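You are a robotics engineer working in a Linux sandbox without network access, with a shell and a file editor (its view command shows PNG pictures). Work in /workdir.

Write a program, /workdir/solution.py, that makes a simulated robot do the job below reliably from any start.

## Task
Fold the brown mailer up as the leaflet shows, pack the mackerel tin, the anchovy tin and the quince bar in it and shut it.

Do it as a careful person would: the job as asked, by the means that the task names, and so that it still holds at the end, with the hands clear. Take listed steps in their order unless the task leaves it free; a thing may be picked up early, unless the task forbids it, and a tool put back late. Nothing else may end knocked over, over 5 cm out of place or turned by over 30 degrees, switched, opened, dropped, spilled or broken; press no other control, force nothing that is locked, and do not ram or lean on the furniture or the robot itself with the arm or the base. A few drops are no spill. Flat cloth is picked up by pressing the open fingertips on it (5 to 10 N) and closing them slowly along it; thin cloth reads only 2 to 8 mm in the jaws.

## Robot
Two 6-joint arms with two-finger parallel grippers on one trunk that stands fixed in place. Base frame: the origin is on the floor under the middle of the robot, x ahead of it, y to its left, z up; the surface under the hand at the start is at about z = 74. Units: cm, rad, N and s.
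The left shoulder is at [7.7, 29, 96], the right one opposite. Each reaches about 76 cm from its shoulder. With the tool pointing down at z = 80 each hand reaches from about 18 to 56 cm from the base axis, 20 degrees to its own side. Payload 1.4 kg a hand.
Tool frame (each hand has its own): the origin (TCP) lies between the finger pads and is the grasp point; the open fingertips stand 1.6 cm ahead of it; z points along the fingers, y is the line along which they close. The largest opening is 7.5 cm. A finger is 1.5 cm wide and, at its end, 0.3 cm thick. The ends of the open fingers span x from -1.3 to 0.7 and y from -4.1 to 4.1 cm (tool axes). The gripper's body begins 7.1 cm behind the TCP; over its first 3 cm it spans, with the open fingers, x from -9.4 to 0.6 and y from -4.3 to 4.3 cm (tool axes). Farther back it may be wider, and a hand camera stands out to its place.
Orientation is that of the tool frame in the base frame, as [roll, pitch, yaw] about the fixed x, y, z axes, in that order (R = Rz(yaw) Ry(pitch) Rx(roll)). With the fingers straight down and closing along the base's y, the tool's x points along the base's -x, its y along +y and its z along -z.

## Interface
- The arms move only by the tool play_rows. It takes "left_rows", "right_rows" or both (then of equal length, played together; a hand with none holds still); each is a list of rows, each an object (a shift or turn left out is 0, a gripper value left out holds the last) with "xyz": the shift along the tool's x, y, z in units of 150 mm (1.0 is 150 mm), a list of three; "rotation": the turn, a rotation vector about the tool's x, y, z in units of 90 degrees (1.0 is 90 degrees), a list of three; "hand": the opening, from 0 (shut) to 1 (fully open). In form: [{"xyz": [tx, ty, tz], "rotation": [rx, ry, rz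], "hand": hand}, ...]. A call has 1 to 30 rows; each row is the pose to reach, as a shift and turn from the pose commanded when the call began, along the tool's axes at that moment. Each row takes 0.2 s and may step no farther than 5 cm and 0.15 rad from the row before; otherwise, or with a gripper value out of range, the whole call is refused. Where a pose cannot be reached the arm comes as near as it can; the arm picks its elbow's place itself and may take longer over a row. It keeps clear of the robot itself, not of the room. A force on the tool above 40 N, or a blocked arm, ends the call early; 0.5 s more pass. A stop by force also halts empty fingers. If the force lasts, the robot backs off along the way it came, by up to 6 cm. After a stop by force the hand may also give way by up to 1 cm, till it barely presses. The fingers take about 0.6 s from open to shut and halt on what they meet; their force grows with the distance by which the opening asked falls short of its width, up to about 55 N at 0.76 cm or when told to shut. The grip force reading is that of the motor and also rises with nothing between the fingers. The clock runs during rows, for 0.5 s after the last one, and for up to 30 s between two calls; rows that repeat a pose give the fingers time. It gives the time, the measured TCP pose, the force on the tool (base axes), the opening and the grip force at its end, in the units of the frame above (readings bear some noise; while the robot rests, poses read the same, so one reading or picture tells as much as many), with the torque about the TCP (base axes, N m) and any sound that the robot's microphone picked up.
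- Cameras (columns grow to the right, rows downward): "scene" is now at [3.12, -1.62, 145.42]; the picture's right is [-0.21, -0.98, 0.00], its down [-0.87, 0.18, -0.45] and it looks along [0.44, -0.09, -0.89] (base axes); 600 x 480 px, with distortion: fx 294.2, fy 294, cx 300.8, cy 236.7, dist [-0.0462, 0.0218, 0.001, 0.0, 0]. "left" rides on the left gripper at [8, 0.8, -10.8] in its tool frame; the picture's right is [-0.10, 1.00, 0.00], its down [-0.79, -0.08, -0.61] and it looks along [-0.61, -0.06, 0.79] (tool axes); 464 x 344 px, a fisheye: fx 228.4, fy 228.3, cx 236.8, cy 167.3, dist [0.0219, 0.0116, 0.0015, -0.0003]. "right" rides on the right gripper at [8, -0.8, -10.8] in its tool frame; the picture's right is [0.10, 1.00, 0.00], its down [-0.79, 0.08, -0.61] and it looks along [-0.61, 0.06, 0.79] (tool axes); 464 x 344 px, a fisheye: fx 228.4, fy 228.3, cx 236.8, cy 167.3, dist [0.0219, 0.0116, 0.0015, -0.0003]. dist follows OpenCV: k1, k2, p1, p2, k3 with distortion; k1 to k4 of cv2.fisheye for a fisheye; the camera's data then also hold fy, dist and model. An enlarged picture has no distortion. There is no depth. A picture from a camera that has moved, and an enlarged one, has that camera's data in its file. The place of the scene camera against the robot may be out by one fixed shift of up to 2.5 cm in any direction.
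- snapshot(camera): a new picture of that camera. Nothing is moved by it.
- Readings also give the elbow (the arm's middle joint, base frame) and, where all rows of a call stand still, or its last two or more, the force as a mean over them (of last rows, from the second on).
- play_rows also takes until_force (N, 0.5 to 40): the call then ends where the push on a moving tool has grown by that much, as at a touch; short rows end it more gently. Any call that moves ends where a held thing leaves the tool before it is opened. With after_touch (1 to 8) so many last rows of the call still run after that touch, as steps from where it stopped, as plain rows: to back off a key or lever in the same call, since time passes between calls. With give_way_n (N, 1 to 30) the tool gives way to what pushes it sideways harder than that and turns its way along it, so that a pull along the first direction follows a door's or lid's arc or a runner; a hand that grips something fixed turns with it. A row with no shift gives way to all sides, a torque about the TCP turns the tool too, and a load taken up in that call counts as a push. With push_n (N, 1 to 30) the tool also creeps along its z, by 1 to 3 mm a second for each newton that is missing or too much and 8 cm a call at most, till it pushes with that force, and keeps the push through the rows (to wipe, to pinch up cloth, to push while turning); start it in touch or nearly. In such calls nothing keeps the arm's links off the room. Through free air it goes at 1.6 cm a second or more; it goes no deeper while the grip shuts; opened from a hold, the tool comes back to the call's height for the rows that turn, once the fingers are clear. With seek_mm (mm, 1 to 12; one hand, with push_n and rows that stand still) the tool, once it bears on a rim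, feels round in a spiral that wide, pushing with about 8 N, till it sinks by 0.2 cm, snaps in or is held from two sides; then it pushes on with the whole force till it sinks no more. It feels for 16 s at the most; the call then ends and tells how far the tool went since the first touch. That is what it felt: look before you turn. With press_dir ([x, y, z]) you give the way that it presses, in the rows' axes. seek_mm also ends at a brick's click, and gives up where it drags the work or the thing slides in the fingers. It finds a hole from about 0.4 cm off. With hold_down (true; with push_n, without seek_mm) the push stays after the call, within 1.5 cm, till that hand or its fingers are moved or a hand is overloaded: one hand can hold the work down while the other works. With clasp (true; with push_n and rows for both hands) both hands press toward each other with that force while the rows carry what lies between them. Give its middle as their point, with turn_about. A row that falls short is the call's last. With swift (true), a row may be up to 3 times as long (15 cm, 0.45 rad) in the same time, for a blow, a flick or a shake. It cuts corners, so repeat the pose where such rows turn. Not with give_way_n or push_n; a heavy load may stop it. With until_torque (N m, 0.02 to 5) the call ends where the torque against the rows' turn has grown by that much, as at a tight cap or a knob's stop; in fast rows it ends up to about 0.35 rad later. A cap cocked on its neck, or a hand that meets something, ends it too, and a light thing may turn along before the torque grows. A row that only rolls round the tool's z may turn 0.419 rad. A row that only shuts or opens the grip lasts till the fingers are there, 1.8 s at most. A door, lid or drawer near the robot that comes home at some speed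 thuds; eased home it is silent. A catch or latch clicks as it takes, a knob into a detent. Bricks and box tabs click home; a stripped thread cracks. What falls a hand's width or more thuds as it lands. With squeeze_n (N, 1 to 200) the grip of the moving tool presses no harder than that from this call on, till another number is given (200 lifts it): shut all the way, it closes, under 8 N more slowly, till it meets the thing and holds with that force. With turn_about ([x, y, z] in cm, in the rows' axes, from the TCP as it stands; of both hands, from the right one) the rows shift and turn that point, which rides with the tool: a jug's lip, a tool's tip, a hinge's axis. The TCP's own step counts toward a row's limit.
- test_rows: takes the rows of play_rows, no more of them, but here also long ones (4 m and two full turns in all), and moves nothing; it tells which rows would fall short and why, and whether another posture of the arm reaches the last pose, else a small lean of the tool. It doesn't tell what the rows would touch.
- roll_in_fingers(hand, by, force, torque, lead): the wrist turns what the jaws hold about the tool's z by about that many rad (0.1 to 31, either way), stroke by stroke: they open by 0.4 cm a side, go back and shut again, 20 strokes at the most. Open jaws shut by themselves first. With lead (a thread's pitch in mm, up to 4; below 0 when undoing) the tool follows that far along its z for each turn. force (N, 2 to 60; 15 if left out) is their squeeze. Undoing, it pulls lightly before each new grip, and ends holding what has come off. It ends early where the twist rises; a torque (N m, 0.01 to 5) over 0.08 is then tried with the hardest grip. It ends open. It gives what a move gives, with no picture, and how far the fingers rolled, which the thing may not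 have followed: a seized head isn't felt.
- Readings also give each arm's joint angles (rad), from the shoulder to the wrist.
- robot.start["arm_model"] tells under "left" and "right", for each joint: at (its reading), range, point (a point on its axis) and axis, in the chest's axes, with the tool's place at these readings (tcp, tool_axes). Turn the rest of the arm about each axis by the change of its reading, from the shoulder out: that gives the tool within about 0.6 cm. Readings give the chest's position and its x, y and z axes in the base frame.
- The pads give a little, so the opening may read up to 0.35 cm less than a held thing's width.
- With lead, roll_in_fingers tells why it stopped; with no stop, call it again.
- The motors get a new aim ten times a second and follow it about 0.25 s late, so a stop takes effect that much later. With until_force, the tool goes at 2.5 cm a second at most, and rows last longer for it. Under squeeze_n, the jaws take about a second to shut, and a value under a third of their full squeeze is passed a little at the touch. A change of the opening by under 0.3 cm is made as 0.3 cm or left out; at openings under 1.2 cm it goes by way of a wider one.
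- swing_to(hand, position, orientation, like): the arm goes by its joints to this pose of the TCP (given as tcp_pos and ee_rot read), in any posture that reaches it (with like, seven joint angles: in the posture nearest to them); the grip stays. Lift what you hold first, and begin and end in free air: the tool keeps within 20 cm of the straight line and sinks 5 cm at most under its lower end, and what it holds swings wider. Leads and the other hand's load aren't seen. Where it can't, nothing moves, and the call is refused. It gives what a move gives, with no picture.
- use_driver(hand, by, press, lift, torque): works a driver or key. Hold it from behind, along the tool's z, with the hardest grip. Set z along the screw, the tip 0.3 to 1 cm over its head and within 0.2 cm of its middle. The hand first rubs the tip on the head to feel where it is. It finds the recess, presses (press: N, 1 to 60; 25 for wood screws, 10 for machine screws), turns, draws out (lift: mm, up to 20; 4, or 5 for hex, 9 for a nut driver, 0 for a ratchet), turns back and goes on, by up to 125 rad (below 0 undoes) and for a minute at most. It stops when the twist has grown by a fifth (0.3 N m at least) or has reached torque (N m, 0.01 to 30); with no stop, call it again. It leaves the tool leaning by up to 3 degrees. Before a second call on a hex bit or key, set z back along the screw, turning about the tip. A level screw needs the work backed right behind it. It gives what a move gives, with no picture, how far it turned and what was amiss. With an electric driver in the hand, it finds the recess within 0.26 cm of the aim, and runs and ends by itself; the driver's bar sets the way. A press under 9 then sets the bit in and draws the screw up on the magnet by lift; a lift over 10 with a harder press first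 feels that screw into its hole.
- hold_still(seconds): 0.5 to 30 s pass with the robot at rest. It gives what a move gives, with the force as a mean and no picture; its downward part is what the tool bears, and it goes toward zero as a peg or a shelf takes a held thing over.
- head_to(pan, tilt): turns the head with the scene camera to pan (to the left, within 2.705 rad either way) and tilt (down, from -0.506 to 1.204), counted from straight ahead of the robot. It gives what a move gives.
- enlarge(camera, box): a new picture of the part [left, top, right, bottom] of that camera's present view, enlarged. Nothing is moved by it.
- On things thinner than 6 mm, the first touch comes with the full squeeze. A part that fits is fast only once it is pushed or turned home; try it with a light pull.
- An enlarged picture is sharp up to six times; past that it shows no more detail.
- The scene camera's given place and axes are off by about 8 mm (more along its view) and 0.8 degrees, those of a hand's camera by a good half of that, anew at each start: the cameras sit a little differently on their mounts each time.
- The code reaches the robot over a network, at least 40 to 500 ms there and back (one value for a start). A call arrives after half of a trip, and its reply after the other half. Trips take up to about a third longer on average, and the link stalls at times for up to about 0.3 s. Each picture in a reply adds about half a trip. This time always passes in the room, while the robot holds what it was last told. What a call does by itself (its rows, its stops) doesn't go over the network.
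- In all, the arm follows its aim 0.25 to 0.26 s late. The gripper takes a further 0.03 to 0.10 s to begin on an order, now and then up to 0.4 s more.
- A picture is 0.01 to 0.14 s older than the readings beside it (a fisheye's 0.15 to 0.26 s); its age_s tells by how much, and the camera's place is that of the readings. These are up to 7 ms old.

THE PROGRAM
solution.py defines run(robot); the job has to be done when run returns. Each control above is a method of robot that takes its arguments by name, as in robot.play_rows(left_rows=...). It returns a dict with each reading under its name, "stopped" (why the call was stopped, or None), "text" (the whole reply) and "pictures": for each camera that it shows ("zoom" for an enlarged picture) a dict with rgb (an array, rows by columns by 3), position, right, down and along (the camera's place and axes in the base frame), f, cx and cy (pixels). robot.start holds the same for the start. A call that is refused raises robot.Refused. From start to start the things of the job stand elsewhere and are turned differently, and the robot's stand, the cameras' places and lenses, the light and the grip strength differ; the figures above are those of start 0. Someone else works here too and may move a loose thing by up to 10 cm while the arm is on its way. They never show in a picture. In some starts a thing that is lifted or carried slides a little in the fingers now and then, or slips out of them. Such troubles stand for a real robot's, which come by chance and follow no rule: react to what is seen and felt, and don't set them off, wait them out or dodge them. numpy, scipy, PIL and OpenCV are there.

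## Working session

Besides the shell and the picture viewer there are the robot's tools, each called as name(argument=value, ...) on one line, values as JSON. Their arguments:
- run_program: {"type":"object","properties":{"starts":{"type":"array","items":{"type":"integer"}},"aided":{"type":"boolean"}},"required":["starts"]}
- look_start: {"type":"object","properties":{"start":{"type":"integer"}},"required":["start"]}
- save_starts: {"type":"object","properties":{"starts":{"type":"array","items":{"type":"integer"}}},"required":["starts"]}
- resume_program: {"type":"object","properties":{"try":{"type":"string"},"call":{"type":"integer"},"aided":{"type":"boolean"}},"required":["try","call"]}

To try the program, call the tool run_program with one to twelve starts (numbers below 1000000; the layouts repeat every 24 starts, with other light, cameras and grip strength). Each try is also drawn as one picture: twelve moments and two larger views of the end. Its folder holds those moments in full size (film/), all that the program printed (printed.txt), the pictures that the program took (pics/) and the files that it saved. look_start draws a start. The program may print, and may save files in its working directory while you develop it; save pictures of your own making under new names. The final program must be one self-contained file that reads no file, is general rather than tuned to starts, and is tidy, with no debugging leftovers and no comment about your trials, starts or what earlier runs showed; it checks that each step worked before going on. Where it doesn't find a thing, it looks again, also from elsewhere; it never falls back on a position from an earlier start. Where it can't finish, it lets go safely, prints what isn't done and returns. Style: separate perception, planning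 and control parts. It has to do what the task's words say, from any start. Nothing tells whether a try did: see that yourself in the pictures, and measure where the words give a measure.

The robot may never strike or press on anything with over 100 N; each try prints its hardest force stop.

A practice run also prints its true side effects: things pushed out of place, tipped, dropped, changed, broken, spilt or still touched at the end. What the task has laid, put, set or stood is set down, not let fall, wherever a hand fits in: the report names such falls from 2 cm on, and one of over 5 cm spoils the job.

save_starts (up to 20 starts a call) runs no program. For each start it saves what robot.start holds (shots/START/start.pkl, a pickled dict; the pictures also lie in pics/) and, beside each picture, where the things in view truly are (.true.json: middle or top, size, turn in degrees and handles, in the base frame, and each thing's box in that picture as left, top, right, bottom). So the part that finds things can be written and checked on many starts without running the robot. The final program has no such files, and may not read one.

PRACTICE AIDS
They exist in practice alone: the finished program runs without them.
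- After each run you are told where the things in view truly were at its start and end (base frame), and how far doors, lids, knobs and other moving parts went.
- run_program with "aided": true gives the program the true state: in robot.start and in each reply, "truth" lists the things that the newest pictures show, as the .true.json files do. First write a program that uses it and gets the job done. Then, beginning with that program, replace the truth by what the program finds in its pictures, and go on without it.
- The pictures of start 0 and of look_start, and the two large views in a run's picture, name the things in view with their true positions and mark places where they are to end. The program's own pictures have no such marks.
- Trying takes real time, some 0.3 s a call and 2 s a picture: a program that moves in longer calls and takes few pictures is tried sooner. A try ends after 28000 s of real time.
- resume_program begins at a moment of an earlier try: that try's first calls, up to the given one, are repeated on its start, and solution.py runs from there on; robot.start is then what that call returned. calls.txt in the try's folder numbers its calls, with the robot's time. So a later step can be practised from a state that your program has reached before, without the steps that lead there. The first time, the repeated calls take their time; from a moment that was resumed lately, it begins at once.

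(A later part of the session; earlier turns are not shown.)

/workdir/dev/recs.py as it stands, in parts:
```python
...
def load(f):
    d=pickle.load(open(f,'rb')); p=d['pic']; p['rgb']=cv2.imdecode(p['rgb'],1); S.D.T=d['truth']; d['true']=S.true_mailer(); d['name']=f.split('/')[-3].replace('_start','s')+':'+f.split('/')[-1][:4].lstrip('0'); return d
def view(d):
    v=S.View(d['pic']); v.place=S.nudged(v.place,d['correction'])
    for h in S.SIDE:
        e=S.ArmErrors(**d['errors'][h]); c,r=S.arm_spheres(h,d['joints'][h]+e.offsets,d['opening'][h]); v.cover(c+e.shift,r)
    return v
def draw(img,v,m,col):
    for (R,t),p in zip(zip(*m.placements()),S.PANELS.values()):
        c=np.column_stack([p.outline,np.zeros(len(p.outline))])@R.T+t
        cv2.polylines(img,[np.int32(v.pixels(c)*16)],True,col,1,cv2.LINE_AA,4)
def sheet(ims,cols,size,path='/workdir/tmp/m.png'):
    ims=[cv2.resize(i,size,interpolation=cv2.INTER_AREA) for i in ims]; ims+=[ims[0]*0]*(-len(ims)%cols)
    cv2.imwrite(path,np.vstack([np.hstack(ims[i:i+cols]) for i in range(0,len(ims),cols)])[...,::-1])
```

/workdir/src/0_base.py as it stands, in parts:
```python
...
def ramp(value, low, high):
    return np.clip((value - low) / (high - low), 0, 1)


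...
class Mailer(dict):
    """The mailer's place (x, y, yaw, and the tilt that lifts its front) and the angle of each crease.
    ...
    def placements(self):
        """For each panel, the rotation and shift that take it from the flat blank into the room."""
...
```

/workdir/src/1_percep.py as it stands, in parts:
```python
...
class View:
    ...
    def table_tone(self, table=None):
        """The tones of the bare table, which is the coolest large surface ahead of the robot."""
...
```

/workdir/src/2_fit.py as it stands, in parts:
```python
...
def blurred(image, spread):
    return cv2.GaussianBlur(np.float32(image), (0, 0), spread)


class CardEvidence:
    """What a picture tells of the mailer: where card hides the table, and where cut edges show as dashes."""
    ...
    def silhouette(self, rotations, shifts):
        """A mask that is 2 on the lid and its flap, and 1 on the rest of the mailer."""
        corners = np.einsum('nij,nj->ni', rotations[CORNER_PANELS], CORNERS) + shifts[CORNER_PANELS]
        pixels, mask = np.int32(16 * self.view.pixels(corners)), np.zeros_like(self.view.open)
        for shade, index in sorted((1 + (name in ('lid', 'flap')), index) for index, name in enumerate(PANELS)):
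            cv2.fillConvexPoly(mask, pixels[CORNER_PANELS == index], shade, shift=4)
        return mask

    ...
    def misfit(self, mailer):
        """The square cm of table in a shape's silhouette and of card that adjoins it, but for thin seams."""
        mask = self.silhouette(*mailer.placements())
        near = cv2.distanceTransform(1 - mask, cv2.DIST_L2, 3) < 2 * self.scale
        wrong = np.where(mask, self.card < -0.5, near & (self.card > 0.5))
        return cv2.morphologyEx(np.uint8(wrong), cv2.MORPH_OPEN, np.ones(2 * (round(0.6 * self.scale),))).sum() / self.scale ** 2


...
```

```bash
cd /workdir && cat src/5_job.py; cat dev/recs.py; ls runs/095_start99/rec | tail -20
```

```text
class Job:
    """The steps in their order. Each is checked by a look and tried again if it has not worked."""

    # Where the goods are set down in the box: x, y and the height of what they lie on.
    SPOTS = {MACKEREL: (-3.9, 0.8, CARD), ANCHOVY: (2.8, 0.8, CARD), QUINCE: (-3.9, 0.8, CARD + MACKEREL.height)}

    def __init__(self, robot):
        self.arms = Arms(robot)
        self.eyes = Eyes(self.arms)
        self.mailer = None
        self.places, self.missed, self.in_box = {}, {}, {}
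        self.unsure = ()
        self.wing_pressed = False

    def achieve(self, what, is_done, action, creases=(), tries=3):
        """Repeats an action until it shows as done. `creases` are those that it may leave at any angle."""
        self.unsure, upset = creases, False
        for attempt in range(tries + 1):
            try:
                if upset:
                    self.arms.withdraw()
                    if self.mailer:
                        self.look()
                    upset = False
                if is_done():
                    return
                if attempt < tries:
                    action(attempt)
            except Mishap as mishap:
                print(f'Trying to {what}: {mishap}.')
                upset = True
        raise Mishap(f'could not {what}')

    def look(self, expected=(), pose=None, unsure=None):
        """Brings what is known of the mailer up to date, and gives its pose."""
        moved = {} if pose is None else dict(zip(('x', 'y', 'yaw'), pose))
        guess, unsure = self.mailer.but({**dict(expected), **moved}), self.unsure if unsure is None else unsure
        unchanged = guess.but({name: self.mailer[name] for name in (*POSE_KINDS, *unsure)})
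        self.mailer = self.eyes.follow_mailer([guess] + [unchanged] * (unchanged != guess), unsure)
        return self.mailer.pose

    def note(self, angles):
        self.mailer = self.mailer.but(angles)

    def lies_at(self, goal, distance=2.0, angle=5.0):
        return math.dist(self.mailer.pose[:2], goal[:2]) < distance and abs(wrap(self.mailer['yaw'] - goal[2])) < angle

    def let_go(self, *hands):
        for hand in hands:
            self.arms.run(plan_let_go(hand, self.arms.aims[hand]))
        self.arms.run(plan_rest(*hands))

    # ---- Getting ready

    def stand_ready(self):
        for hand in SIDE:
            self.arms.swing(hand, rest_aim(hand))
        self.eyes.turn_head()

    def get_ready(self):
        self.stand_ready()
        self.achieve('measure the arms', lambda: self.mailer, self.calibrate)
        self.achieve('lay the blank ready', lambda: not self.goods_in_the_way() and self.lies_at(FLAT_POSE, 1.6),
                     self.make_room, tries=28)

    def calibrate(self, _):
        self.mailer = self.eyes.calibrate()

    def goods_in_the_way(self):
        self.places = {good: self.eyes.find_good(good) for good in GOODS}
        return [good for good in GOODS if not out_of_the_way(self.places[good])]

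    def make_room(self, attempt):
        """Parks the nearest good that is in the way or, once there is none, slides the blank."""
        waiting = [good for good in GOODS if not out_of_the_way(self.places[good])]
        if waiting:
            self.park(min(waiting, key=lambda good: reach_to(self.places[good])))
            self.look()
        else:
            self.slide_blank(min(6 + attempt / 2, 12))

    def slide_blank(self, press):
        self.arms.run(plan_slide_blank(self.mailer.pose, FLAT_POSE, press), plan_rest())
        self.look(pose=self.eyes.find_blank().pose)

    # ---- The goods

    def clutter(self, good):
        return Clutter(good, self.places, self.mailer, self.eyes.table)

    def park(self, good):
        """Brings a good nearer to a place where it is out of the way and easy to take, or makes room for it."""
        place, clutter = self.places[good], self.clutter(good)
        hand = hand_for(place)
        grip = grip_on(hand, place, clutter)
        if grip is None:
            self.arms.run(plan_slide(hand, good, place, clutter))
        elif parking_places(hand, place, clutter, grip[3]):
            self.put_aside(hand, good, 0)
        else:
            self.put_aside(hand, max(set(GOODS) - {good}, key=lambda other: self.places[other][1] * SIDE[hand]), -1)
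        self.arms.run(plan_rest(hand))

    def put_aside(self, hand, good, choice):
        grip, clutter = self.pick_up(hand, good, LEANS), self.clutter(good)
        spots = parking_places(hand, grip, clutter, grip[3])
        if not spots:
            raise Mishap(f'there is no room to put the {good.name} aside')
        goal = np.append(spots[choice], grip[3])
        self.arms.run(plan_carry(hand, good, grip, goal, clutter), plan_set_down(hand, good, grasp_aim(goal)))

    def pick_up(self, hand, good, leans):
        """Grasps a good, following it with the hand's camera on the way down, and gives the grip.
        That camera is overruled where it has missed the good before and the head's camera still shows it."""
        place, missed_at = self.places[good], self.missed.pop(good, None)
        overruled = missed_at is not None and fits_grip(place, missed_at)
        for _ in range(3):
            grip = None if place is None else grip_on(hand, place, self.clutter(good), leans)
            if grip is None:
                break
            self.arms.run(plan_approach(hand, grip))
            place = place if overruled else self.eyes.good_near(good, grip, hand)
            if fits_grip(place, grip):
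                grip[:3] = *place[:2], grip[2] + wrap(2 * (place[2] - grip[2])) / 2
                self.arms.run(plan_straddle(hand, grip))
                place = None if overruled else self.eyes.good_near(good, grip, hand)
                if place is None or math.dist(place[:2], grip[:2]) < 3.2:
                    self.arms.run(plan_grasp(hand, good, grip))
                    return grip
                self.arms.run(plan_approach(hand, grip))
        self.missed[good] = self.places[good]
        raise Mishap(f'the {good.name} is no longer where it was seen')

    def packed(self, good):
        """Looks for a good, first in the box, and tells whether it lies there."""
        frame = Frame(self.mailer.pose)
        place = self.eyes.good_near(good, frame.point(*self.SPOTS[good]), floor=self.SPOTS[good][2])
        self.places[good] = self.eyes.find_good(good) if place is None else place
        x, y, _ = self.in_box[good] = frame.local(on_table(self.places[good]))
        return abs(x) < 8 and abs(y) < 5

    def put_in(self, good):
        hand = hand_for(self.places[good])
        if grip_on(hand, self.places[good], self.clutter(good), [PACKING_LEAN]) is None:
            return self.park(good)
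        if not self.lies_at(WORK_POSE, 4, 12):
            return self.shift_box(WORK_POSE)
        spot = np.array(self.SPOTS[good])
        if good == QUINCE:
            spot[0] = self.in_box[MACKEREL][0]
        grip = self.pick_up(hand, good, [PACKING_LEAN])
        self.arms.run(plan_carry(hand, good, grip, beside_box(hand, self.mailer.pose), self.clutter(good)))
        try:
            self.arms.run(plan_into_box(hand, good, self.look(), spot))
        except Mishap:
            if self.arms.holds(hand, width_of(good)):
                self.arms.run(plan_out_of_box(hand, good, self.mailer.pose, self.arms.present_aim(hand)))
            raise
        self.arms.run(plan_rest(hand))
        self.look()

    def pack(self):
        for good in GOODS:
            self.achieve(f'pack the {good.name}', lambda: self.packed(good), lambda _: self.put_in(good), ('back',), 12)

    # ---- Folding

    def raise_front_wall(self, attempt):
        if self.mailer['front'] > 35:
            self.grip_front('left', 56)
        elif self.lies_at(FLAT_POSE, 2.2, 7):
            pose = self.mailer.pose
            self.arms.run(plan_lift_front_edge(pose, attempt))
            self.arms.run(plan_take_front_edge(pose, self.arms.aims['right']))
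        else:
            return self.slide_blank(9)
        self.arms.run(plan_fold_front_wall(self.look({'front': 50, 'back': 7, 'tilt': 8})))
        self.note({'left front ear': -11, 'right front ear': -11})
        self.slide_box('left', self.look({'front': 85, 'back': 12, 'tilt': 2}, PRESSING_POSE), LID_POSE)

    def grip_front(self, hand, upright=85, press=0):
        self.arms.run(plan_grip_front(hand, Frame(self.mailer.pose, 'left'), self.mailer, upright, press, lean=0))

    def raise_back_wall(self, attempt):
        angle = self.mailer['back']
        if angle < 40 or not self.lies_at(LID_POSE, 4, 10):
            if not self.arms.holds('left', FRONT_WALL):
                self.grip_front('left', press=3)
                self.slide_box('left', self.look({'front': 85, 'tilt': 2}), LID_POSE)
            if angle < 40:
                self.arms.run(plan_reach_under_lid(self.mailer.pose))
            self.arms.run(plan_let_go('left', self.arms.aims['left'], 2.3, 5.5))
        self.arms.run(plan_hold_base(self.mailer.pose, 5 if angle < 40 else 25))
        self.note({'tilt': 0})
        pose = self.look({'front': 65}, unsure=WALLS)
        self.arms.run(plan_fold_back_wall(pose, angle, attempt, self.arms.aims['left']), plan_rest())
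        self.look({'back': 86, 'left back ear': -14, 'right back ear': -14}, unsure=WALLS)

    def slide_box(self, hand, pose, goal):
        self.arms.run(plan_slide_box(hand, self.arms.aims[hand], pose, goal))
        self.look({'front': 85}, goal)

    def turn_box(self, _):
        hand, goal = ('right', WORK_POSE) if self.lies_at(WORK_POSE, 15, 45) else ('left', HALFWAY_POSE)
        self.grip_front(hand)
        self.arms.run(plan_slide_box(hand, self.arms.aims[hand], self.mailer.pose, goal))
        self.let_go(hand)
        self.look({'front': 83}, goal)

    def shift_box(self, goal):
        """Slides the finished box by its front wall, which the right hand may hold already."""
        if not self.arms.holds('right', FRONT_WALL):
            self.arms.run(plan_hold_packed_box(Frame(self.mailer.pose, 'left')))
        self.arms.run(plan_slide_box('right', self.arms.aims['right'], self.mailer.pose, goal))
        self.let_go('right')
        self.look(pose=goal)

    def fold_ears(self, side, ends):
        frame = Frame(self.mailer.pose, side)
        self.arms.run(plan_press(frame.far, base_hold(frame), 11),
                      *(plan_fold_ear(frame, end, self.mailer[end]) for end in ends),
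                      plan_rest(frame.near), plan_lift_off(frame.far, base_hold(frame), 12), plan_rest(frame.far))
        self.look({f'{side} {end} ear': 87 for end in ends})

    def open_ears(self, side):
        return [end for end in ('back', 'front') if self.mailer[f'{side} {end} ear'] < 70]

    def side_locked(self, side):
        """Only a side whose tabs are in their slots stays upright by itself."""
        return self.mailer[f'{side} outer'] > 78

    def side_bend(self, side):
        return sum(self.mailer[f'{side} {part}'] for part in ('outer', 'top', 'inner'))

    def hold_front(self, side):
        """The far hand takes the front wall, unless it has it, and holds it upright. Gives the frame."""
        frame = Frame(self.mailer.pose, side)
        if not self.arms.holds(frame.far, FRONT_WALL):
            self.arms.run(plan_grip_front(frame.far, frame, self.mailer, press=8))
            self.look({'front': 88})
        return Frame(self.mailer.pose, side)

    def lift_side(self, side):
        self.arms.run(plan_lift_side(self.hold_front(side)), plan_rest(side))
        self.look({f'{side} outer': 14})

    def right_back_wall(self, frame):
        """The lid's weight bends the back wall outward, which lifts its ears into the fold of the side walls."""
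        for _ in range(4):
            self.arms.run(plan_right_wall(frame, 'back', self.mailer['back']))
            self.look({'back': 87}, unsure=WALLS)
            if self.mailer['back'] > 84:
                return
        raise Mishap('the back wall does not stay upright')

    def roll_side(self, side):
        frame, clicks = self.hold_front(side), self.arms.clicks
        if self.side_bend(side) - self.mailer[f'{side} outer'] > 45:
            self.arms.run(plan_regain_side(frame, self.mailer[f'{side} outer']))
        else:
            if not self.side_locked(frame.far) and self.side_bend(side) < 28:
                self.right_back_wall(frame)
            self.arms.run(plan_turn_side_over(frame))
        self.arms.run(plan_roll_side_down(frame))
        for count, squeeze in enumerate((14, 12, 16, 12, 16, 10, 14, 12, 16)):
            if self.arms.clicks >= clicks + 2:
                break
            if count == 5 and not self.side_locked(frame.far):
                # A back wall that leans outward lifts its ear into the fold.
                self.let_go(frame.far)
                self.arms.run(plan_right_wall(Frame(self.mailer.pose, frame.far), 'back', 80), plan_rest(frame.far),
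                              plan_grip_front(frame.far, frame, Mailer(front=87), press=15))
            self.arms.run(plan_lock_side(frame, squeeze))
        self.arms.run(plan_leave_side(frame), plan_rest(side))
        locked = {f'{side} outer': 90, f'{side} top': 80, f'{side} inner': 99, f'{side} front ear': 90, f'{side} back ear': 90}
        self.look({'front': 90, 'back': 90, **locked})
        if self.side_locked(side):
            if self.arms.clicks < clicks + 2:
                self.arms.run(plan_press_ridge(Frame(self.mailer.pose, side)), plan_rest(side))
            self.let_go(frame.far)
            self.look(locked)
        if self.side_locked(side):
            self.note(locked)

    def fold(self):
        self.achieve('raise the front wall', lambda: self.mailer['front'] > 60, self.raise_front_wall, (*WALLS, 'tilt'), 10)
        self.achieve('raise the back wall', lambda: self.mailer['back'] > 82, self.raise_back_wall, (*WALLS, 'tilt'), 4)
        self.achieve('turn the box', lambda: self.lies_at(WORK_POSE), self.turn_box, WALLS, 5)
        for side in ('left', 'right'):
            self.achieve(f'fold the {side} ears in', lambda: not self.open_ears(side),
                         lambda _: self.fold_ears(side, self.open_ears(side)),
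                         (*WALLS, f'{side} front ear', f'{side} back ear'))
            self.note({f'{side} {end} ear': 88 for end in END})
        for side in ('right', 'left'):
            creases = *WALLS, f'{side} outer', f'{side} top', f'{side} inner'
            self.achieve(f'lift the {side} wall', lambda: self.side_bend(side) > 6, lambda _: self.lift_side(side), creases[:3])
            self.achieve(f'lock the {side} wall', lambda: self.side_locked(side), lambda _: self.roll_side(side), creases, 4)

    # ---- Shutting

    def fold_left_wing(self, _):
        frame = Frame(self.mailer.pose, 'left')
        self.arms.run(plan_hold_packed_box(frame), plan_fold_wing(frame, self.mailer['left wing']))
        self.wing_pressed = True
        self.arms.run(plan_leave_wing(frame), plan_rest('left'))
        self.look({'left wing': 96})

    def lid_is_shut(self):
        if self.mailer['lid'] > 25:
            self.mailer = self.eyes.follow_lid(self.mailer)
        return self.mailer['lid'] > 84

    def bend_flap(self, frame, lid, goal):
        """Pushes the flap round in steps, each from where the fingertip has got to, and gives the force that it took.
        A fingertip that is led too far ahead slips toward the crease."""
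        def lid_by_feel():
            return swing_of(frame.local(self.arms.present_aim('right').point) - LID_HINGE)[0]

        holder, unloaded = self.arms.aims['right'], lid_by_feel()
        for _ in range(3):
            self.arms.run(plan_reach_flap(frame, lid, self.mailer['flap']))
            loaded, flap, lever, push = lid, self.mailer['flap'] - 3, FLAP_LEVER, 3
            while 2.5 < lever < 7 and push < 14:
                self.arms.run(plan_push_flap(frame, loaded, flap, lever, push, holder))
                loaded = lid + lid_by_feel() - unloaded
                reached, lever = place_on_flap(frame, loaded, self.arms.present_aim('left').point)
                if reached > goal and 2.5 < lever < 7:
                    return push
                flap, push = reached, max(push + np.clip((flap + 10 - reached) / 4, -1.5, 2), 2.5)
            self.arms.run(plan_leave_flap(frame, lid, max(flap, 10)))
        raise Mishap('the fingertip keeps slipping on the flap')

    def shut_lid(self, _):
        frame, lid = Frame(self.mailer.pose), self.mailer['lid']
        if lid > 70:
            self.arms.run(plan_push_lid_down(frame, lid))
        else:
            if lid > 25:
                self.arms.run(plan_retake_lid(frame, lid))
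            else:
                self.arms.run(plan_hold_packed_box(frame), plan_fold_wing(frame, self.mailer['right wing']), plan_take_lid(frame))
            self.arms.run(plan_lower_lid(frame, lid))
            frame = Frame(self.look({'right wing': 172, 'lid': LID_ON_FINGER}, unsure=()))
            if self.mailer['flap'] < 20:
                # The first bend takes the most force, so it is made while the lid is propped.
                self.bend_flap(frame, LID_ON_FINGER, 48)
                self.arms.run(plan_leave_flap(frame, LID_ON_FINGER, 55))
            self.arms.run(plan_raise_lid(frame))
            frame = Frame(self.look({'lid': LID_FOR_TUCKING, 'flap': max(self.mailer['flap'], 25)}, unsure=()))
            push = self.bend_flap(frame, LID_FOR_TUCKING, 100)
            self.arms.run(plan_tuck_flap(frame, np.clip(push, 5.5, 7.5)), plan_press_lid_home(frame))
        self.arms.run(plan_rest())
        self.look({'lid': 90, 'flap': 90, 'right wing': 100})

    def shut(self):
        self.achieve('fold the left wing', lambda: self.wing_pressed and self.mailer['left wing'] > 78, self.fold_left_wing,
                     ('left wing', 'lid'), 4)
        self.achieve('place the box for shutting', lambda: self.lies_at(SHUTTING_POSE) and not self.arms.holds('right', FRONT_WALL),
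                     lambda _: self.shift_box(SHUTTING_POSE), ('lid',), 4)
        self.achieve('shut the lid', self.lid_is_shut, self.shut_lid, ('lid', 'flap', 'right wing'), 4)

    def carry_out(self):
        stages = {'laying out the work': self.get_ready, 'folding the mailer': self.fold,
                  'packing the goods': self.pack, 'shutting the lid': self.shut}
        for index, stage in enumerate(stages.values()):
            try:
                stage()
            except Exception as trouble:
                print(f'Stopped: {trouble}. Not done: {", ".join(list(stages)[index:])}.')
                self.arms.withdraw()
                return
        print('The mailer is folded, packed and shut.')


def run(robot):
    Job(robot).carry_out()
import sys,glob,pickle,cv2,numpy as np; sys.path[:0]=['/workdir']
import solution as S
def load(f):
    d=pickle.load(open(f,'rb')); p=d['pic']; p['rgb']=cv2.imdecode(p['rgb'],1); S.D.T=d['truth']; d['true']=S.true_mailer(); d['name']=f.split('/')[-3].replace('_start','s')+':'+f.split('/')[-1][:4].lstrip('0'); return d
def view(d):
    v=S.View(d['pic']); v.place=S.nudged(v.place,d['correction'])
    for h in S.SIDE:
        e=S.ArmErrors(**d['errors'][h]); c,r=S.arm_spheres(h,d['joints'][h]+e.offsets,d['opening'][h]); v.cover(c+e.shift,r)
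    return v
def draw(img,v,m,col):
    for (R,t),p in zip(zip(*m.placements()),S.PANELS.values()):
        c=np.column_stack([p.outline,np.zeros(len(p.outline))])@R.T+t
        cv2.polylines(img,[np.int32(v.pixels(c)*16)],True,col,1,cv2.LINE_AA,4)
def sheet(ims,cols,size,path='/workdir/tmp/m.png'):
    ims=[cv2.resize(i,size,interpolation=cv2.INTER_AREA) for i in ims]; ims+=[ims[0]*0]*(-len(ims)%cols)
    cv2.imwrite(path,np.vstack([np.hstack(ims[i:i+cols]) for i in range(0,len(ims),cols)])[...,::-1])
0182_good.pkl
0184_good.pkl
0186_good.pkl
0204_mailer.pkl
0217_mailer.pkl
0222_mailer.pkl
0224_mailer.pkl
0230_mailer.pkl
0237_mailer.pkl
0244_mailer.pkl
0253_mailer.pkl
0258_mailer.pkl
0263_mailer.pkl
0268_mailer.pkl
0273_mailer.pkl
ck186.pkl
ck224.pkl
ck237.pkl
ck4.pkl
ck62.pkl
```

```bash
cd /workdir && cat dev/log.py | head -120; cat > tmp/k1.py <<'E'
from recs import *; from solution import *
P=S._print
ims=[]
for n in ('0237','0244','0253','0273'):
    d=load(f'runs/095_start99/rec/{n}_mailer.pkl'); v=view(d)
    ev=CardEvidence(v,d['true'])
    P(n, d['found'] and {k:round(x) for k,x in d['found'].items()}, 'true',{k:round(x) for k,x in d['true'].items() if abs(x)>2}, ev.misfit(d['true']))
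    im=d['pic']['rgb'].copy(); draw(im,v,d['true'],(0,255,0)); ims+=[im, np.uint8(np.dstack([127+127*ev.card]*3))]
sheet(ims,4,(420,420))
E
./py tmp/k1.py
```

```text
# ---------------- development add-on: logging, checkpoints, oracle
import pickle, os, sys, time, copy
np.set_printoptions(precision=2, suppress=True, linewidth=200)
TRUE={'front':'front wall','back':'back wall','lid':'lid','flap':'tuck flap'}
for s_ in SIDE: TRUE.update({s_+' front ear':s_+' front ear',s_+' back ear':s_+' back ear',s_+' wing':s_+' lid wing',s_+' outer':s_+' outer wall',s_+' top':s_+' wall top',s_+' inner':s_+' inner wall'})
AB={n:{'front':'F','back':'B','lid':'Ld','flap':'Tk'}.get(n) or ''.join(w[0] for w in n.split()) for n in TRUE}
class D: T={}; n=0; last={}; out=None; looks=0; film=None; job=None; noise=0.; rng=np.random.default_rng(0); pic=None; tag=''
def vs(v,n=1): return ','.join(f'{x:.{n}f}' for x in v)
def log(*a):
    if D.out is None: D.out=open('log.txt','w')
    D.out.write(' '.join(map(str,a))+'\n'); D.out.flush()
_print=print
def print(*a):
    import traceback; log('!!',*a); _print(D.n,*a)
    if sys.exc_info()[0] not in (None,Mishap): log(traceback.format_exc()); _print(traceback.format_exc()[-600:])
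def is_local(arms): return getattr(type(arms.robot),'local',0)
def keep(r):
    for t in r.get('truth') or []: D.T[t['name'].replace('brown mailer ','')]=t
def true_mailer():
    if 'brown mailer' not in D.T: return None
    t=D.T['brown mailer']; return Mailer({n:D.T[k]['now']-t['tilt']*(n=='back' and D.T[k]['now']<50) for n,k in TRUE.items() if k in D.T},x=t['centre'][0],y=t['centre'][1],yaw=t['yaw'],tilt=t['tilt'],z=t['centre'][2]-74.15)
def changes(m,last):
    s=''
    if m is None: return s
    now=np.array([m['x'],m['y'],m['z'],m['yaw']/4,m['tilt']/4])
    if abs(now-last.get('box',0)).max()>.29: last['box']=now; s+=f"box {vs(now[:2])},{m['yaw']:.0f} "+(f"z{m['z']:.1f} t{m['tilt']:.0f} " if abs(m['tilt'])>1 else '')
    for n,a in AB.items():
        if abs(m[n]-last.get(n,0))>2.5: last[n]=m[n]; s+=f"{a}={m[n]:.0f} "
    return s
_call,_play,_look,_achieve,_picture=Arms.call,Arms.play,Job.look,Job.achieve,Eyes.picture
def call(self,name,**k):
    D.n+=1; r=_call(self,name,**k); keep(r)
    if r.get('heard'): log('   heard',r['heard'])
    if r.get('stopped'): log('   stop',r['stopped'][:90])
    if 'out of reach' in r['text']: log('   ',[l for l in r['text'].split('\n') if 'out of reach' in l][0][:220])
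    if name in('snapshot','enlarge') and not is_local(self): D.pic=r['pictures']['zoom' if name=='enlarge' else k['camera']]
    return r
def state(arms,tag,hands=()):
    m=true_mailer(); s=f'{D.n} {tag} '+changes(m,D.last); m=m or (D.job and D.job.mailer)
    for g in GOODS:
        if g.name in D.T:
            t=D.T[g.name]; now=np.array([*t['centre'],t['yaw']/8,t['tilt']/8])
            if abs(now-D.last.get(g,0)).max()>.5: D.last[g]=now; s+=f"{g.name[0]}:{vs(now[:3]-(0,0,74))},{t['yaw']:.0f}"+(f" t{t['tilt']} " if t['tilt']>2 else ' ')
    for h in hands if m else ():
        fr=Frame(m.pose); a=arms.aims[h]; p,R=arms.errors[h].true_pose(arms.joints(h)); p=p+R@a.tool_point
        s+=f"|{h[0]} {vs(fr.local(p))}"
        if np.linalg.norm(p-a.point)>.6: s+=f" d{vs(fr.axes.T@(p-a.point))}"
        s+=f" w{arms.opening(h)} " if .02<arms.opening(h)<7.3 else ' '
    if is_local(arms):
        s+='  '+arms.robot.touched()
        if D.film: arms.robot.view(f'{D.n} {tag}'[:30],**D.film)
    log(s)
def run_(self,*plans):
    for plan in plans:
        for i,move in enumerate(plan):
            try: self.play(move)
            finally: state(self,f"{getattr(plan,'__name__','plan_move')[5:]}{i}",move.paths)
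def record(kind,arms,**k):
    if is_local(arms): return
    os.makedirs('rec',exist_ok=True); p=dict(D.pic); p['rgb']=cv2.imencode('.png',np.asarray(p['rgb']))[1]
    pickle.dump(dict(k,pic=p,truth=copy.deepcopy(D.T),joints={h:arms.joints(h) for h in SIDE},opening={h:arms.opening(h) for h in SIDE},read={h:arms.read_pose(h) for h in SIDE},
                     errors={h:e.__dict__ for h,e in arms.errors.items()},correction=D.job.eyes.correction,tag=D.tag),open(f'rec/{D.n:04d}_{kind}.pkl','wb'))
D.skip=None; D.until=None; D.ckdir='rec'
class Done(BaseException): pass
def achieve(self,what,*a,**k):
    if D.skip and what!=D.skip: return
    if D.until and D.until in what and not D.skip: raise Done
    D.skip=None; D.job=self; D.tag=what; A=self.arms; log(f"== {what} (call {D.n}, {A.readings['clock']:.0f}s)"); os.makedirs(D.ckdir,exist_ok=True)
    pickle.dump(dict(n=D.n,T=D.T,mailer=self.mailer and dict(self.mailer),places={g.name:p for g,p in self.places.items()},errors={h:e.__dict__ for h,e in A.errors.items()},commanded=A.commanded,sim=is_local(A) and A.robot,
          aims={h:x.__dict__ for h,x in A.aims.items()},correction=self.eyes.correction,table=self.eyes.table and self.eyes.table.__dict__,readings={k:v for k,v in A.readings.items() if k!='pictures'},what=what),open(f"{D.ckdir}/ck{what.replace(' ','_') if is_local(A) else D.n}.pkl",'wb'))
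    return _achieve(self,what,*a,**k)
def resume(robot,path):
    d=pickle.load(open(path,'rb')); robot=robot or d['sim']
    class R: start=d['readings']
    job=D.job=Job(R()); A=job.arms; A.robot=robot; D.n=d['n']; D.T=d['T']; job.mailer=Mailer(d['mailer']); job.places={g:d['places'][g.name] for g in GOODS if g.name in d['places']}
    A.errors={h:ArmErrors(**e) for h,e in d['errors'].items()}; A.commanded=d['commanded']; A.aims={h:Aim(**x) for h,x in d['aims'].items()}; job.eyes.correction=d['correction']; D.skip=d['what']; job.eyes.table=TableTop(**(d.get('table') or dict(x=58,y=0,yaw=0))); job.in_box={MACKEREL:(-3.9,0,0)}
    if not is_local(A): job.eyes.wide=job.eyes.picture('snapshot',camera='scene')
    job.stand_ready=lambda:None; log(changes(true_mailer(),D.last))
    return job
Arms.call,Arms.run,Job.achieve=call,run_,achieve
_follow,_near,_find_good,_find_blank,_calibrate=Eyes.follow_mailer,Eyes.good_near,Eyes.find_good,Eyes.find_blank,Eyes.calibrate
def true_place(g): t=D.T[g.name]; return np.array([*t['centre'][:2],t['yaw']])
def seen(m,unsure):
    t=true_mailer(); ks=[k for k in ('x','y','yaw',*unsure) if not t or abs(wrap(m[k]-t[k]))>dict(x=.8,y=.8,yaw=2,back=3).get(k,7)]
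    if ks: log('   seen',*[f"{AB.get(k,k)}={m[k]:.{int(len(k)<2)}f}" for k in ks])
def follow(self,guesses,unsure):
    if D.oracle:
        self.arms.call('snapshot'); t=true_mailer()
        return guesses[0].but({k:t[k]+D.noise*D.rng.normal()*dict(x=.15,y=.15,yaw=.5,back=1).get(k,2) for k in ('x','y','yaw',*unsure)})
    try: m=guesses[0]; m=_follow(self,guesses,unsure); seen(m,unsure); return m
    finally: record('mailer',self.arms,expected=dict(guesses[0]),unsure=unsure,found=dict(m))
_lid=Eyes.follow_lid
def follow_lid(self,m):
    if D.oracle: return follow(self,[m],('lid','flap'))
    f=_lid(self,m); log('   side view',vs([f['lid'],f['flap']])); return f
_hand_view=Eyes.hand_view
def hand_view(self,hand):
    v=_hand_view(self,hand)
    if D.tag=='shut the lid': record('lid',self.arms,place=v[0].place,expected=dict(D.job.mailer))
    return v
Eyes.follow_lid,Eyes.hand_view=follow_lid,hand_view
def near(self,good,place,hand=None,floor=0.):
    if is_local(self.arms):
        self.arms.call('snapshot'); p=true_place(good); return p if math.dist(p[:2],place[:2])<12 else None
    p=_near(self,good,place,hand,floor); record('good',self.arms,good=good.name,near=place,hand=hand,floor=floor,found=p)
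    if p is not None and good.name in D.T:
        e=p-true_place(good); e[2]=wrap(2*e[2])/2
        if hand or abs(e/(1,1,10)).max()>.6: log('   good',good.name[0],hand,'err',vs(e))
    elif hand or floor: log('   good',good.name[0],hand,None if p is None else vs(p))
    return p
def calibrate(self):
    m=_calibrate(self); log('   cal',vs(m.pose,2),true_mailer() and vs(true_mailer().pose,2),*[vs(np.degrees(e.offsets))+' '+vs(e.shift) for e in self.arms.errors.values()],vs(self.correction),vs(self.table.__dict__.values())); return m
Eyes.follow_mailer,Eyes.good_near,Eyes.calibrate=follow,near,calibrate
D.oracle='fit_mailer' not in globals()
def go_local():
    global LID_AND_WING
    D.oracle=True; LID_AND_WING=('lid with its wing',.29,1.6)
    Eyes.find_good=lambda s,g:true_place(g); Eyes.find_blank=Eyes.calibrate=lambda s:setattr(s,'table',TableTop(58,-16,0)) or true_mailer(); Eyes.turn_head=lambda s,pan=0:None
0237 {'x': 38, 'y': 7, 'yaw': 179, 'front': 67, 'back': 85, 'tilt': 0, 'left front ear': -11, 'right front ear': -11, 'left back ear': -14, 'right back ear': -14} true {'front': 66, 'back': 86, 'left front ear': -9, 'left back ear': -17, 'right front ear': -9, 'right back ear': -17, 'x': 38, 'y': 7, 'yaw': 179} 0.0
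0244 {'x': 39, 'y': 3, 'yaw': -120, 'front': 86, 'back': 78, 'tilt': 0, 'left front ear': -11, 'right front ear': -11, 'left back ear': -14, 'right back ear': -14} true {'front': 84, 'back': 79, 'left front ear': -9, 'left back ear': -17, 'right front ear': -9, 'right back ear': -17, 'x': 39, 'y': 2, 'yaw': -120} 0.0
0253 {'x': 39, 'y': 0, 'yaw': -90, 'front': 83, 'back': 78, 'tilt': 0, 'left front ear': -11, 'right front ear': -11, 'left back ear': -14, 'right back ear': -14} true {'front': 84, 'back': 75, 'left front ear': -9, 'left back ear': -16, 'right front ear': -9, 'right back ear': -17, 'x': 39, 'yaw': -90} 103.46717867139517
0273 {'x': 39, 'y': 3, 'yaw': -120, 'front': 86, 'back': 78, 'tilt': 0, 'left front ear': -11, 'right front ear': -11, 'left back ear': -14, 'right back ear': -14} true {'front': 84, 'back': 75, 'left front ear': -9, 'left back ear': -16, 'right front ear': -9, 'right back ear': -17, 'x': 39, 'yaw': -90} 106.63410458688527
```

View /workdir/tmp/m.png

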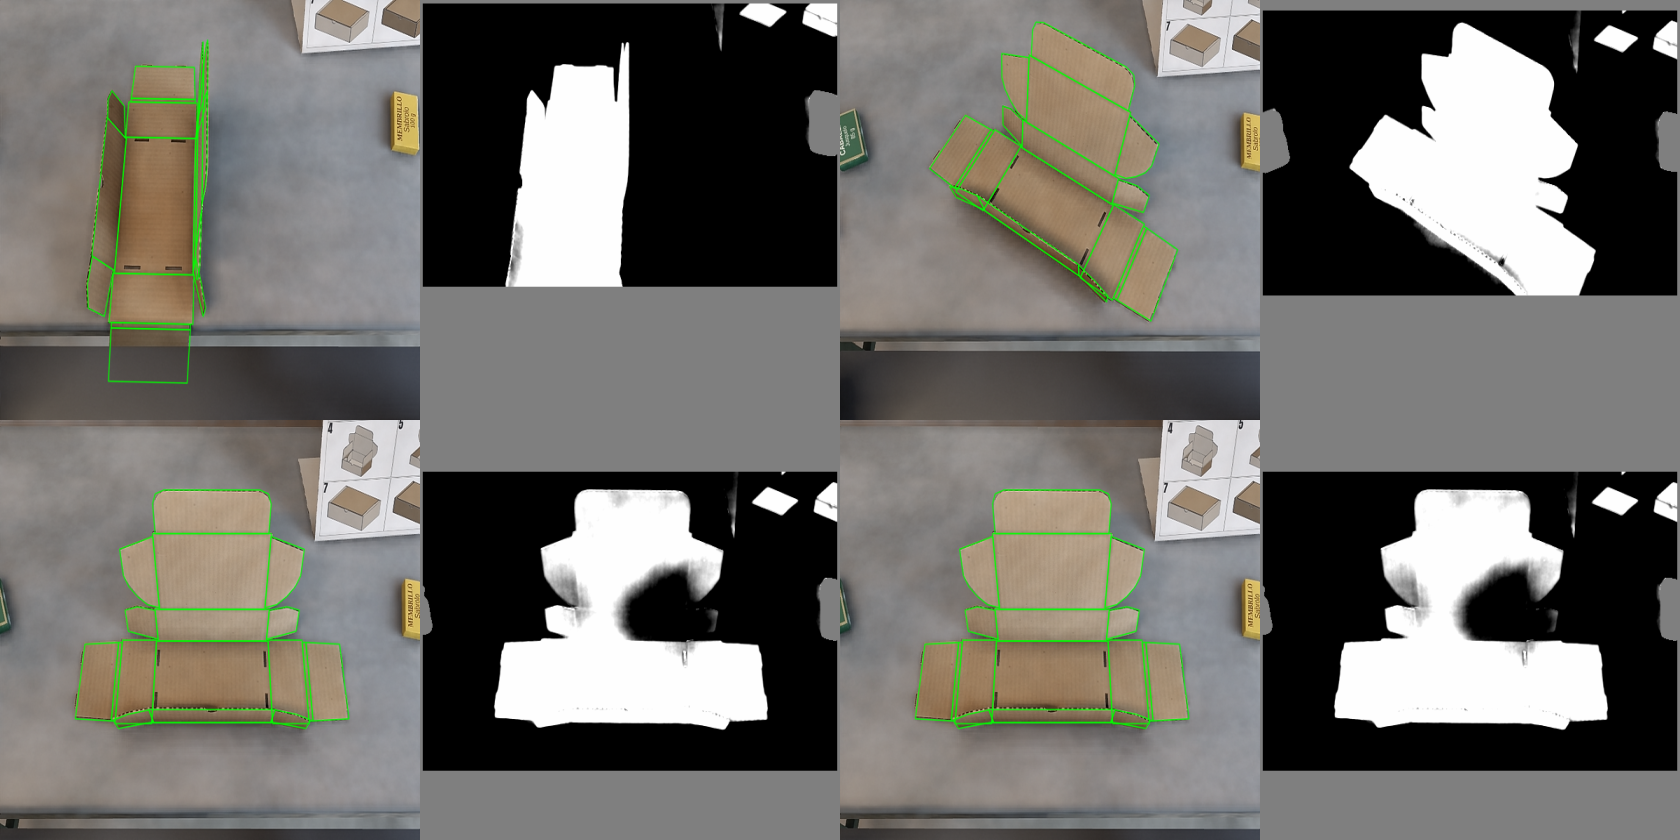

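```bash
cd /workdir && cat tmp/g1.py; cat tmp/g2.py; cat > tmp/k2.py <<'E'
from recs import *; from solution import *
P=S._print
for run in sorted(glob.glob('runs/08[89]_*')+glob.glob('runs/09[05]_*')):
    fs=sorted(glob.glob(run+'/rec/*_mailer.pkl'))
    rows=[]
    for f in fs[::2]:
        d=load(f)
        if d['true'] is None: continue
        v=view(d); ev=CardEvidence(v,d['true'])
        m=ev.silhouette(*d['true'].placements())
        w=blurred((v.tones-v.table_tone())[...,1],0.5*ev.scale)
        ins=(cv2.distanceTransform(np.uint8(m>0),cv2.DIST_L2,3)>1.5*ev.scale)&(ev.card!=0)
        do=cv2.distanceTransform(np.uint8(m==0),cv2.DIST_L2,3)
        out=(do>1.5*ev.scale)&(do<5*ev.scale)&(ev.card!=0)
        if ins.sum()>500 and out.sum()>500: rows.append((np.percentile(w[ins],5),np.percentile(w[out],95),np.percentile(w[out],50),ev.misfit(d['true'])))
    if rows:
        r=np.array(rows); P(run[5:],len(r),'card5 min %.2f med %.2f | table95 med %.2f max %.2f | t50 %.2f | misfit max %.0f'%(r[:,0].min(),np.median(r[:,0]),np.median(r[:,1]),r[:,1].max(),np.median(r[:,2]),r[:,3].max()))
E
./py tmp/k2.py
```

```text
"""fit on records; mode: same | next (action failed: expectation of next look) | prev (only the earlier state is known)"""
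from recs import *
import time; from multiprocessing import Pool
cv2.setNumThreads(0); mode=sys.argv[2]
def old(e):
    e=S.Mailer(e); return e.but(dict(tilt=-e['tilt'],back=e['back']+e['tilt'])) if e['tilt']<0 and e['back']<50 else e.but(dict(tilt=max(0,e['tilt'])))
def one(f):
    fs=sorted(glob.glob(f[:f.rfind('/')]+'/*_mailer.pkl')); i=fs.index(f)
    d=load(f); v=view(d); t=d['true']; u=d['unsure']; tag=d['tag']; prev=load(fs[max(i-1,0)])['true']; G=[old(d['expected']),prev]
    if mode=='next': n=load(fs[min(i+1,len(fs)-1)]); G=[old(n['expected']),t.but({k:t[k]+x for k,x in dict(x=1,y=-1,yaw=4).items()})]; u=n['unsure']; tag=n['tag']
    if mode=='prev': G=[prev]
    if 'blank' in tag and mode!='prev': return
    if 'raise' in tag and 'tilt' not in u: u+=('tilt',)
    t0=time.process_time(); ev=S.CardEvidence(v,G[0]); m=S.fit_mailer(ev,G,u)
    if ev.misfit(m)>25: m=S.fit_mailer(ev,[m]+[o for g in G for o in S.likely_placings(ev,g)],u); tag='W '+tag
    return dict(f=f,name=d['name'],tag=tag,m=dict(m),t=dict(t),u=u,time=time.process_time()-t0,mis=ev.misfit(m),gain=ev.score(m)-ev.score(t))
if __name__=='__main__':
    fs=sorted(glob.glob(f'runs/{sys.argv[1]}/rec/*_mailer.pkl')); R=[r for r in Pool(2).map(one,fs,4) if r]
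    for run in {r['name'].split(':')[0] for r in R}:
        rs=[r for r in R if r['name'].startswith(run+':')]
        for k in 'xy':
            b=np.median([r['m'][k]-r['t'][k] for r in rs])
            for r in rs: r['t'][k]+=b
    pickle.dump(R,open('tmp/fits.pkl','wb'))
from recs import *
R=pickle.load(open('tmp/fits.pkl','rb')); E={}; out=[]
for i,r in enumerate(R):
    m,t=S.Mailer(r['m']),S.Mailer(r['t']); s=''
    for k in ('x','y','yaw',*r['u']):
        e=S.wrap(m[k]-t[k]); kk=k.split()[-1]
        if kk=='top' or kk=='inner' and min(m[k[:-5]+'outer'],t[k[:-5]+'outer'])>80: continue
        if kk=='inner': e+=m[k[:-5]+'top']-t[k[:-5]+'top']
        E.setdefault(kk,[]).append(e)
        if kk=="inner" and abs(e)>14: s+=f" top {m[k[:-5]+chr(116)+chr(111)+chr(112)]:.0f}/{t[k[:-5]+chr(116)+chr(111)+chr(112)]:.0f}"
        if abs(e)>dict(x=.7,y=.7,yaw=2.2,front=9,back=5,tilt=6,outer=7,lid=5).get(kk,14): s+=f" {S.AB.get(k,k)} {m[k]:.1f}/{t[k]:.1f}" if len(k)<2 else f" {S.AB.get(k,k)} {m[k]:.0f}/{t[k]:.0f}"
    if s or r['mis']>12: out.append(f"{i} {r['name'][2:]} {r['tag'].replace('the ','')[:12]}:{s} mis{r['mis']:.0f} g{r['gain']:.0f}"+(f" t{t['tilt']:.0f}" if abs(t['tilt'])>1 else ''))
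print(len(R),'time',np.percentile([r['time'] for r in R],[50,100]),len(out),'outliers'); print(*[f"{k} {np.median(e):.2f}±{np.percentile(np.abs(e),90):.2f}" for k,e in E.items()],sep='; '); print('\n'.join(out[:int(sys.argv[1])]))
088_start24 18 card5 min 0.29 med 0.34 | table95 med 0.11 max 0.18 | t50 0.05 | misfit max 6
088_start25 19 card5 min 0.32 med 0.36 | table95 med 0.03 max 0.07 | t50 0.00 | misfit max 2
088_start27 18 card5 min 0.30 med 0.34 | table95 med 0.03 max 0.07 | t50 0.01 | misfit max 1
088_start30 17 card5 min 0.30 med 0.35 | table95 med 0.07 max 0.11 | t50 0.02 | misfit max 61
089_start32 10 card5 min 0.27 med 0.31 | table95 med 0.19 max 0.25 | t50 0.02 | misfit max 37
089_start35 21 card5 min 0.33 med 0.35 | table95 med 0.06 max 0.14 | t50 0.02 | misfit max 8
089_start36 19 card5 min 0.28 med 0.33 | table95 med 0.09 max 0.16 | t50 0.03 | misfit max 44
089_start38 11 card5 min 0.33 med 0.36 | table95 med 0.12 max 0.19 | t50 0.04 | misfit max 17
089_start39 21 card5 min 0.33 med 0.36 | table95 med 0.08 max 0.11 | t50 0.03 | misfit max 12
089_start41 17 card5 min 0.29 med 0.31 | table95 med 0.06 max 0.08 | t50 0.04 | misfit max 15
089_start43 17 card5 min 0.31 med 0.36 | table95 med 0.10 max 0.14 | t50 0.03 | misfit max 2
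089_start44 18 card5 min 0.28 med 0.35 | table95 med 0.06 max 0.10 | t50 0.03 | misfit max 11
089_start45 16 card5 min 0.28 med 0.31 | table95 med 0.14 max 0.25 | t50 0.04 | misfit max 25
089_start46 14 card5 min 0.39 med 0.39 | table95 med 0.07 max 0.07 | t50 0.02 | misfit max 0
089_start52 18 card5 min 0.27 med 0.32 | table95 med 0.12 max 0.19 | t50 0.03 | misfit max 28
089_start53 18 card5 min 0.30 med 0.34 | table95 med 0.02 max 0.03 | t50 0.01 | misfit max 57
090_start32 17 card5 min 0.28 med 0.34 | table95 med 0.12 max 0.24 | t50 0.02 | misfit max 28
090_start35 18 card5 min 0.32 med 0.35 | table95 med 0.07 max 0.15 | t50 0.02 | misfit max 1
090_start38 18 card5 min 0.30 med 0.35 | table95 med 0.14 max 0.24 | t50 0.05 | misfit max 23
090_start39 17 card5 min 0.32 med 0.36 | table95 med 0.08 max 0.10 | t50 0.03 | misfit max 10
090_start41 17 card5 min 0.29 med 0.33 | table95 med 0.06 max 0.09 | t50 0.02 | misfit max 25
090_start44 18 card5 min 0.28 med 0.34 | table95 med 0.06 max 0.10 | t50 0.02 | misfit max 9
090_start46 17 card5 min 0.30 med 0.35 | table95 med 0.13 max 0.17 | t50 0.06 | misfit max 2
090_start53 18 card5 min 0.30 med 0.33 | table95 med 0.03 max 0.07 | t50 0.01 | misfit max 51
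095_start100 17 card5 min 0.32 med 0.37 | table95 med 0.07 max 0.09 | t50 0.04 | misfit max 2
095_start101 19 card5 min 0.31 med 0.34 | table95 med 0.03 max 0.12 | t50 0.01 | misfit max 50
095_start102 19 card5 min 0.27 med 0.34 | table95 med 0.09 max 0.17 | t50 0.02 | misfit max 49
095_start104 18 card5 min 0.27 med 0.34 | table95 med 0.12 max 0.16 | t50 0.04 | misfit max 32
095_start105 20 card5 min 0.30 med 0.36 | table95 med 0.08 max 0.13 | t50 0.02 | misfit max 16
095_start107 18 card5 min 0.30 med 0.35 | table95 med 0.06 max 0.13 | t50 0.02 | misfit max 1
095_start108 20 card5 min 0.31 med 0.35 | table95 med 0.04 max 0.09 | t50 0.02 | misfit max 1
095_start110 18 card5 min 0.31 med 0.36 | table95 med 0.08 max 0.33 | t50 0.01 | misfit max 19
095_start115 18 card5 min 0.31 med 0.35 | table95 med 0.05 max 0.08 | t50 0.01 | misfit max 12
095_start117 17 card5 min 0.29 med 0.35 | table95 med 0.05 max 0.12 | t50 0.02 | misfit max 8
095_start97 21 card5 min 0.31 med 0.35 | table95 med 0.05 max 0.06 | t50 0.03 | misfit max 1
095_start99 10 card5 min 0.25 med 0.32 | table95 med 0.11 max 0.21 | t50 0.01 | misfit max 107
```

```bash
cd /workdir && cat > tmp/k3.py <<'E'
from recs import *; from solution import *
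from multiprocessing import Pool
cv2.setNumThreads(0)
P=S._print
def one(f):
    d=load(f)
    if d['true'] is None: return
    v=view(d); ev=CardEvidence(v,d['true']); found=Mailer(d['found']); exp=Mailer(d['expected'])
    if '095_start99' in f and int(f.split('/')[-1][:4])>250: found=d['true']
    known=np.float32(ev.card!=0); warm=np.float32((v.tones-v.table_tone())[...,1]); s=ev.scale
    sil=ev.silhouette(*exp.placements())>0
    out=[]
    for paler in (1,0.85):
      w=warm*paler
      for var in range(5):
        if var==0: bare=(w<.24)*known; reg=.02
        if var==1: bare=(w<.24)*known*~sil; reg=.02
        if var==2: bare=(blurred(w,.3*s)<.21)*known; reg=.1
        if var==3: bare=(blurred(w,.3*s)<np.where(sil,.15,.24))*known; reg=.05
        if var==4: bare=(w<np.where(sil,.12,.24))*known; reg=.05
        table=blurred(w*bare,2*s)/(blurred(bare,2*s)+reg)
        ev.card=np.float32((2*ramp(w-table,.09,.23)-1)*known); out.append(ev.misfit(found))
    return d['name'],d['tag'],out
fs=[f for r in sorted(glob.glob('runs/08[89]_*')+glob.glob('runs/09[05]_*')) for f in sorted(glob.glob(r+'/rec/*_mailer.pkl'))]
R=[r for r in Pool(2).map(one,fs,8) if r]
M=np.array([r[2] for r in R]); P(len(R)); P('mean',M.mean(0)); P('>12',(M>12).sum(0)); P('>25',(M>25).sum(0)); P('>60',(M>60).sum(0))
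for r in R:
    if max(r[2][:5])>25: P(r[0],r[1][:20],np.round(r[2]))
E
time ./py tmp/k3.py
```

```text
1232
mean [ 1.1   0.45  0.67  0.46  0.45 11.95  1.29  1.08  0.87  0.76]
>12 [ 19   8  20  11  12 145  29  19  17  12]
>25 [ 10   3   4   1   2 114  16   9   7   7]
>60 [ 5  0  0  0  0 65  4  5  2  1]
089s32:137 raise the front wall [ 10.  10.  34.  17.  14. 157.   8.  11.   3.   4.]
089s36:224 raise the front wall [44.  6.  6.  4.  2. 70. 16. 42. 12. 11.]
089s45:151 raise the front wall [ 0. 25. 24. 25. 25.  0. 25.  1. 25. 25.]
089s45:194 fold the left ears i [ 26.   1.   0.   0.   0. 182.   2.  22.   1.   1.]
089s52:188 raise the front wall [ 0. 26.  7. 24. 25.  7. 25.  0.  0. 22.]
089s52:219 turn the box [ 43.   0.   0.   0.   0. 304.   4.  50.   4.   1.]
089s52:233 fold the left ears i [ 28.   0.   0.   0.   0. 216.   2.  28.   3.   0.]
090s32:138 raise the front wall [  7.  12.  36.  20.  18. 154.   7.   8.   4.   6.]
095s104:151 raise the front wall [17. 16. 30. 23. 26. 38. 10. 19.  4.  7.]
095s104:210 fold the left ears i [ 33.   2.   5.   1.   1. 440.  66.  24.  52.  46.]
095s99:217 raise the front wall [ 3. 11. 43. 23. 21. 25.  6.  7.  5.  8.]
095s99:222 raise the front wall [ 0. 27. 23. 27. 27.  0. 26.  1. 26. 26.]
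095s99:253 turn the box [103.   0.  18.   0.   0. 421.   9. 105.  11.   3.]
095s99:258 turn the box [106.   0.  18.   0.   0. 421.  51. 105.   6.   5.]
095s99:263 turn the box [106.   0.  18.   0.   0. 420.  44. 105.   6.   4.]
095s99:268 turn the box [107.   0.  18.   0.   0. 422.  48. 105.   6.   5.]
095s99:273 turn the box [107.   0.  18.   0.   0. 422.  46. 105.   6.   4.]
real	2m12.308s
user	4m13.246s
sys	0m7.063s
```

```bash
cd /workdir && (time ./py tmp/g1.py '095_*' same) 2>&1 | grep real; ./py tmp/g2.py 40; cp tmp/fits.pkl tmp/fits_old.pkl
```

```text
real	1m52.160s
349 time [0.56 4.01] 32 outliers
x 0.00±0.20; y 0.00±0.15; yaw 0.00±0.66; front 1.30±2.96; back 0.10±1.22; tilt 0.00±2.40; ear 2.45±7.77; outer -0.35±2.10; wing -2.07±12.10; lid 0.35±44.46; flap -96.80±103.06
8 5s100:195 fold left ea: lfe 123/86 mis0 g13
29 5s100:408 shut lid: Ld 39/91 Tk 2/88 mis0 g18
38 5s101:228 fold left ea: lfe 123/87 mis1 g57
60 5s101:443 shut lid: Ld 45/91 Tk -15/88 mis0 g44
68 5s102:239 fold left ea: mis17 g65
69 5s102:248 fold left ea: lfe 123/85 mis20 g71
91 5s102:472 shut lid: Ld 50/91 Tk 23/89 mis0 g38
93 5s104:151 raise front : F 86/50 mis17 g26 t8
101 5s104:196 turn box: mis13 g23
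102 5s104:210 W fold left : mis30 g21
123 5s104:426 shut lid: Ld 38/91 Tk 3/89 rw 128/103 mis2 g28
132 5s105:263 fold left ea: lfe 122/89 mis0 g50
154 5s105:499 shut lid: Ld 47/91 Tk -15/89 mis0 g32
172 5s107:295 lock left wa: F 76/90 mis1 g5
184 5s107:442 shut lid: Ld 51/91 Tk -9/89 mis0 g26
213 5s108:457 shut lid: Ld 38/64 Tk 15/40 mis0 g16
216 5s108:488 shut lid: Ld 49/92 Tk -13/88 mis0 g33
245 5s110:434 shut lid: Ld 50/91 Tk -9/89 mis1 g30
275 5s115:414 shut lid: Ld 56/91 Tk 2/89 mis0 g24
304 5s117:385 shut lid: Ld 51/91 Tk -9/89 mis0 g49
312 5s97:278 fold left ea: lfe 109/89 mis0 g7
333 5s97:499 shut lid: Ld 34/64 mis0 g3
336 5s97:530 shut lid: Ld 47/92 Tk -9/88 mis0 g19
338 5s99:217 raise front : F 94/49 mis0 g69 t8
339 5s99:222 raise front : F 106/86 mis0 g37
340 5s99:224 raise front : F 102/84 mis0 g23 t2
341 5s99:230 raise back w: F 99/63 mis3 g30
344 5s99:253 W turn box: mis104 g13
345 5s99:258 W turn box: mis107 g13
346 5s99:263 W turn box: mis107 g13
347 5s99:268 W turn box: mis107 g13
348 5s99:273 W turn box: mis107 g13
```

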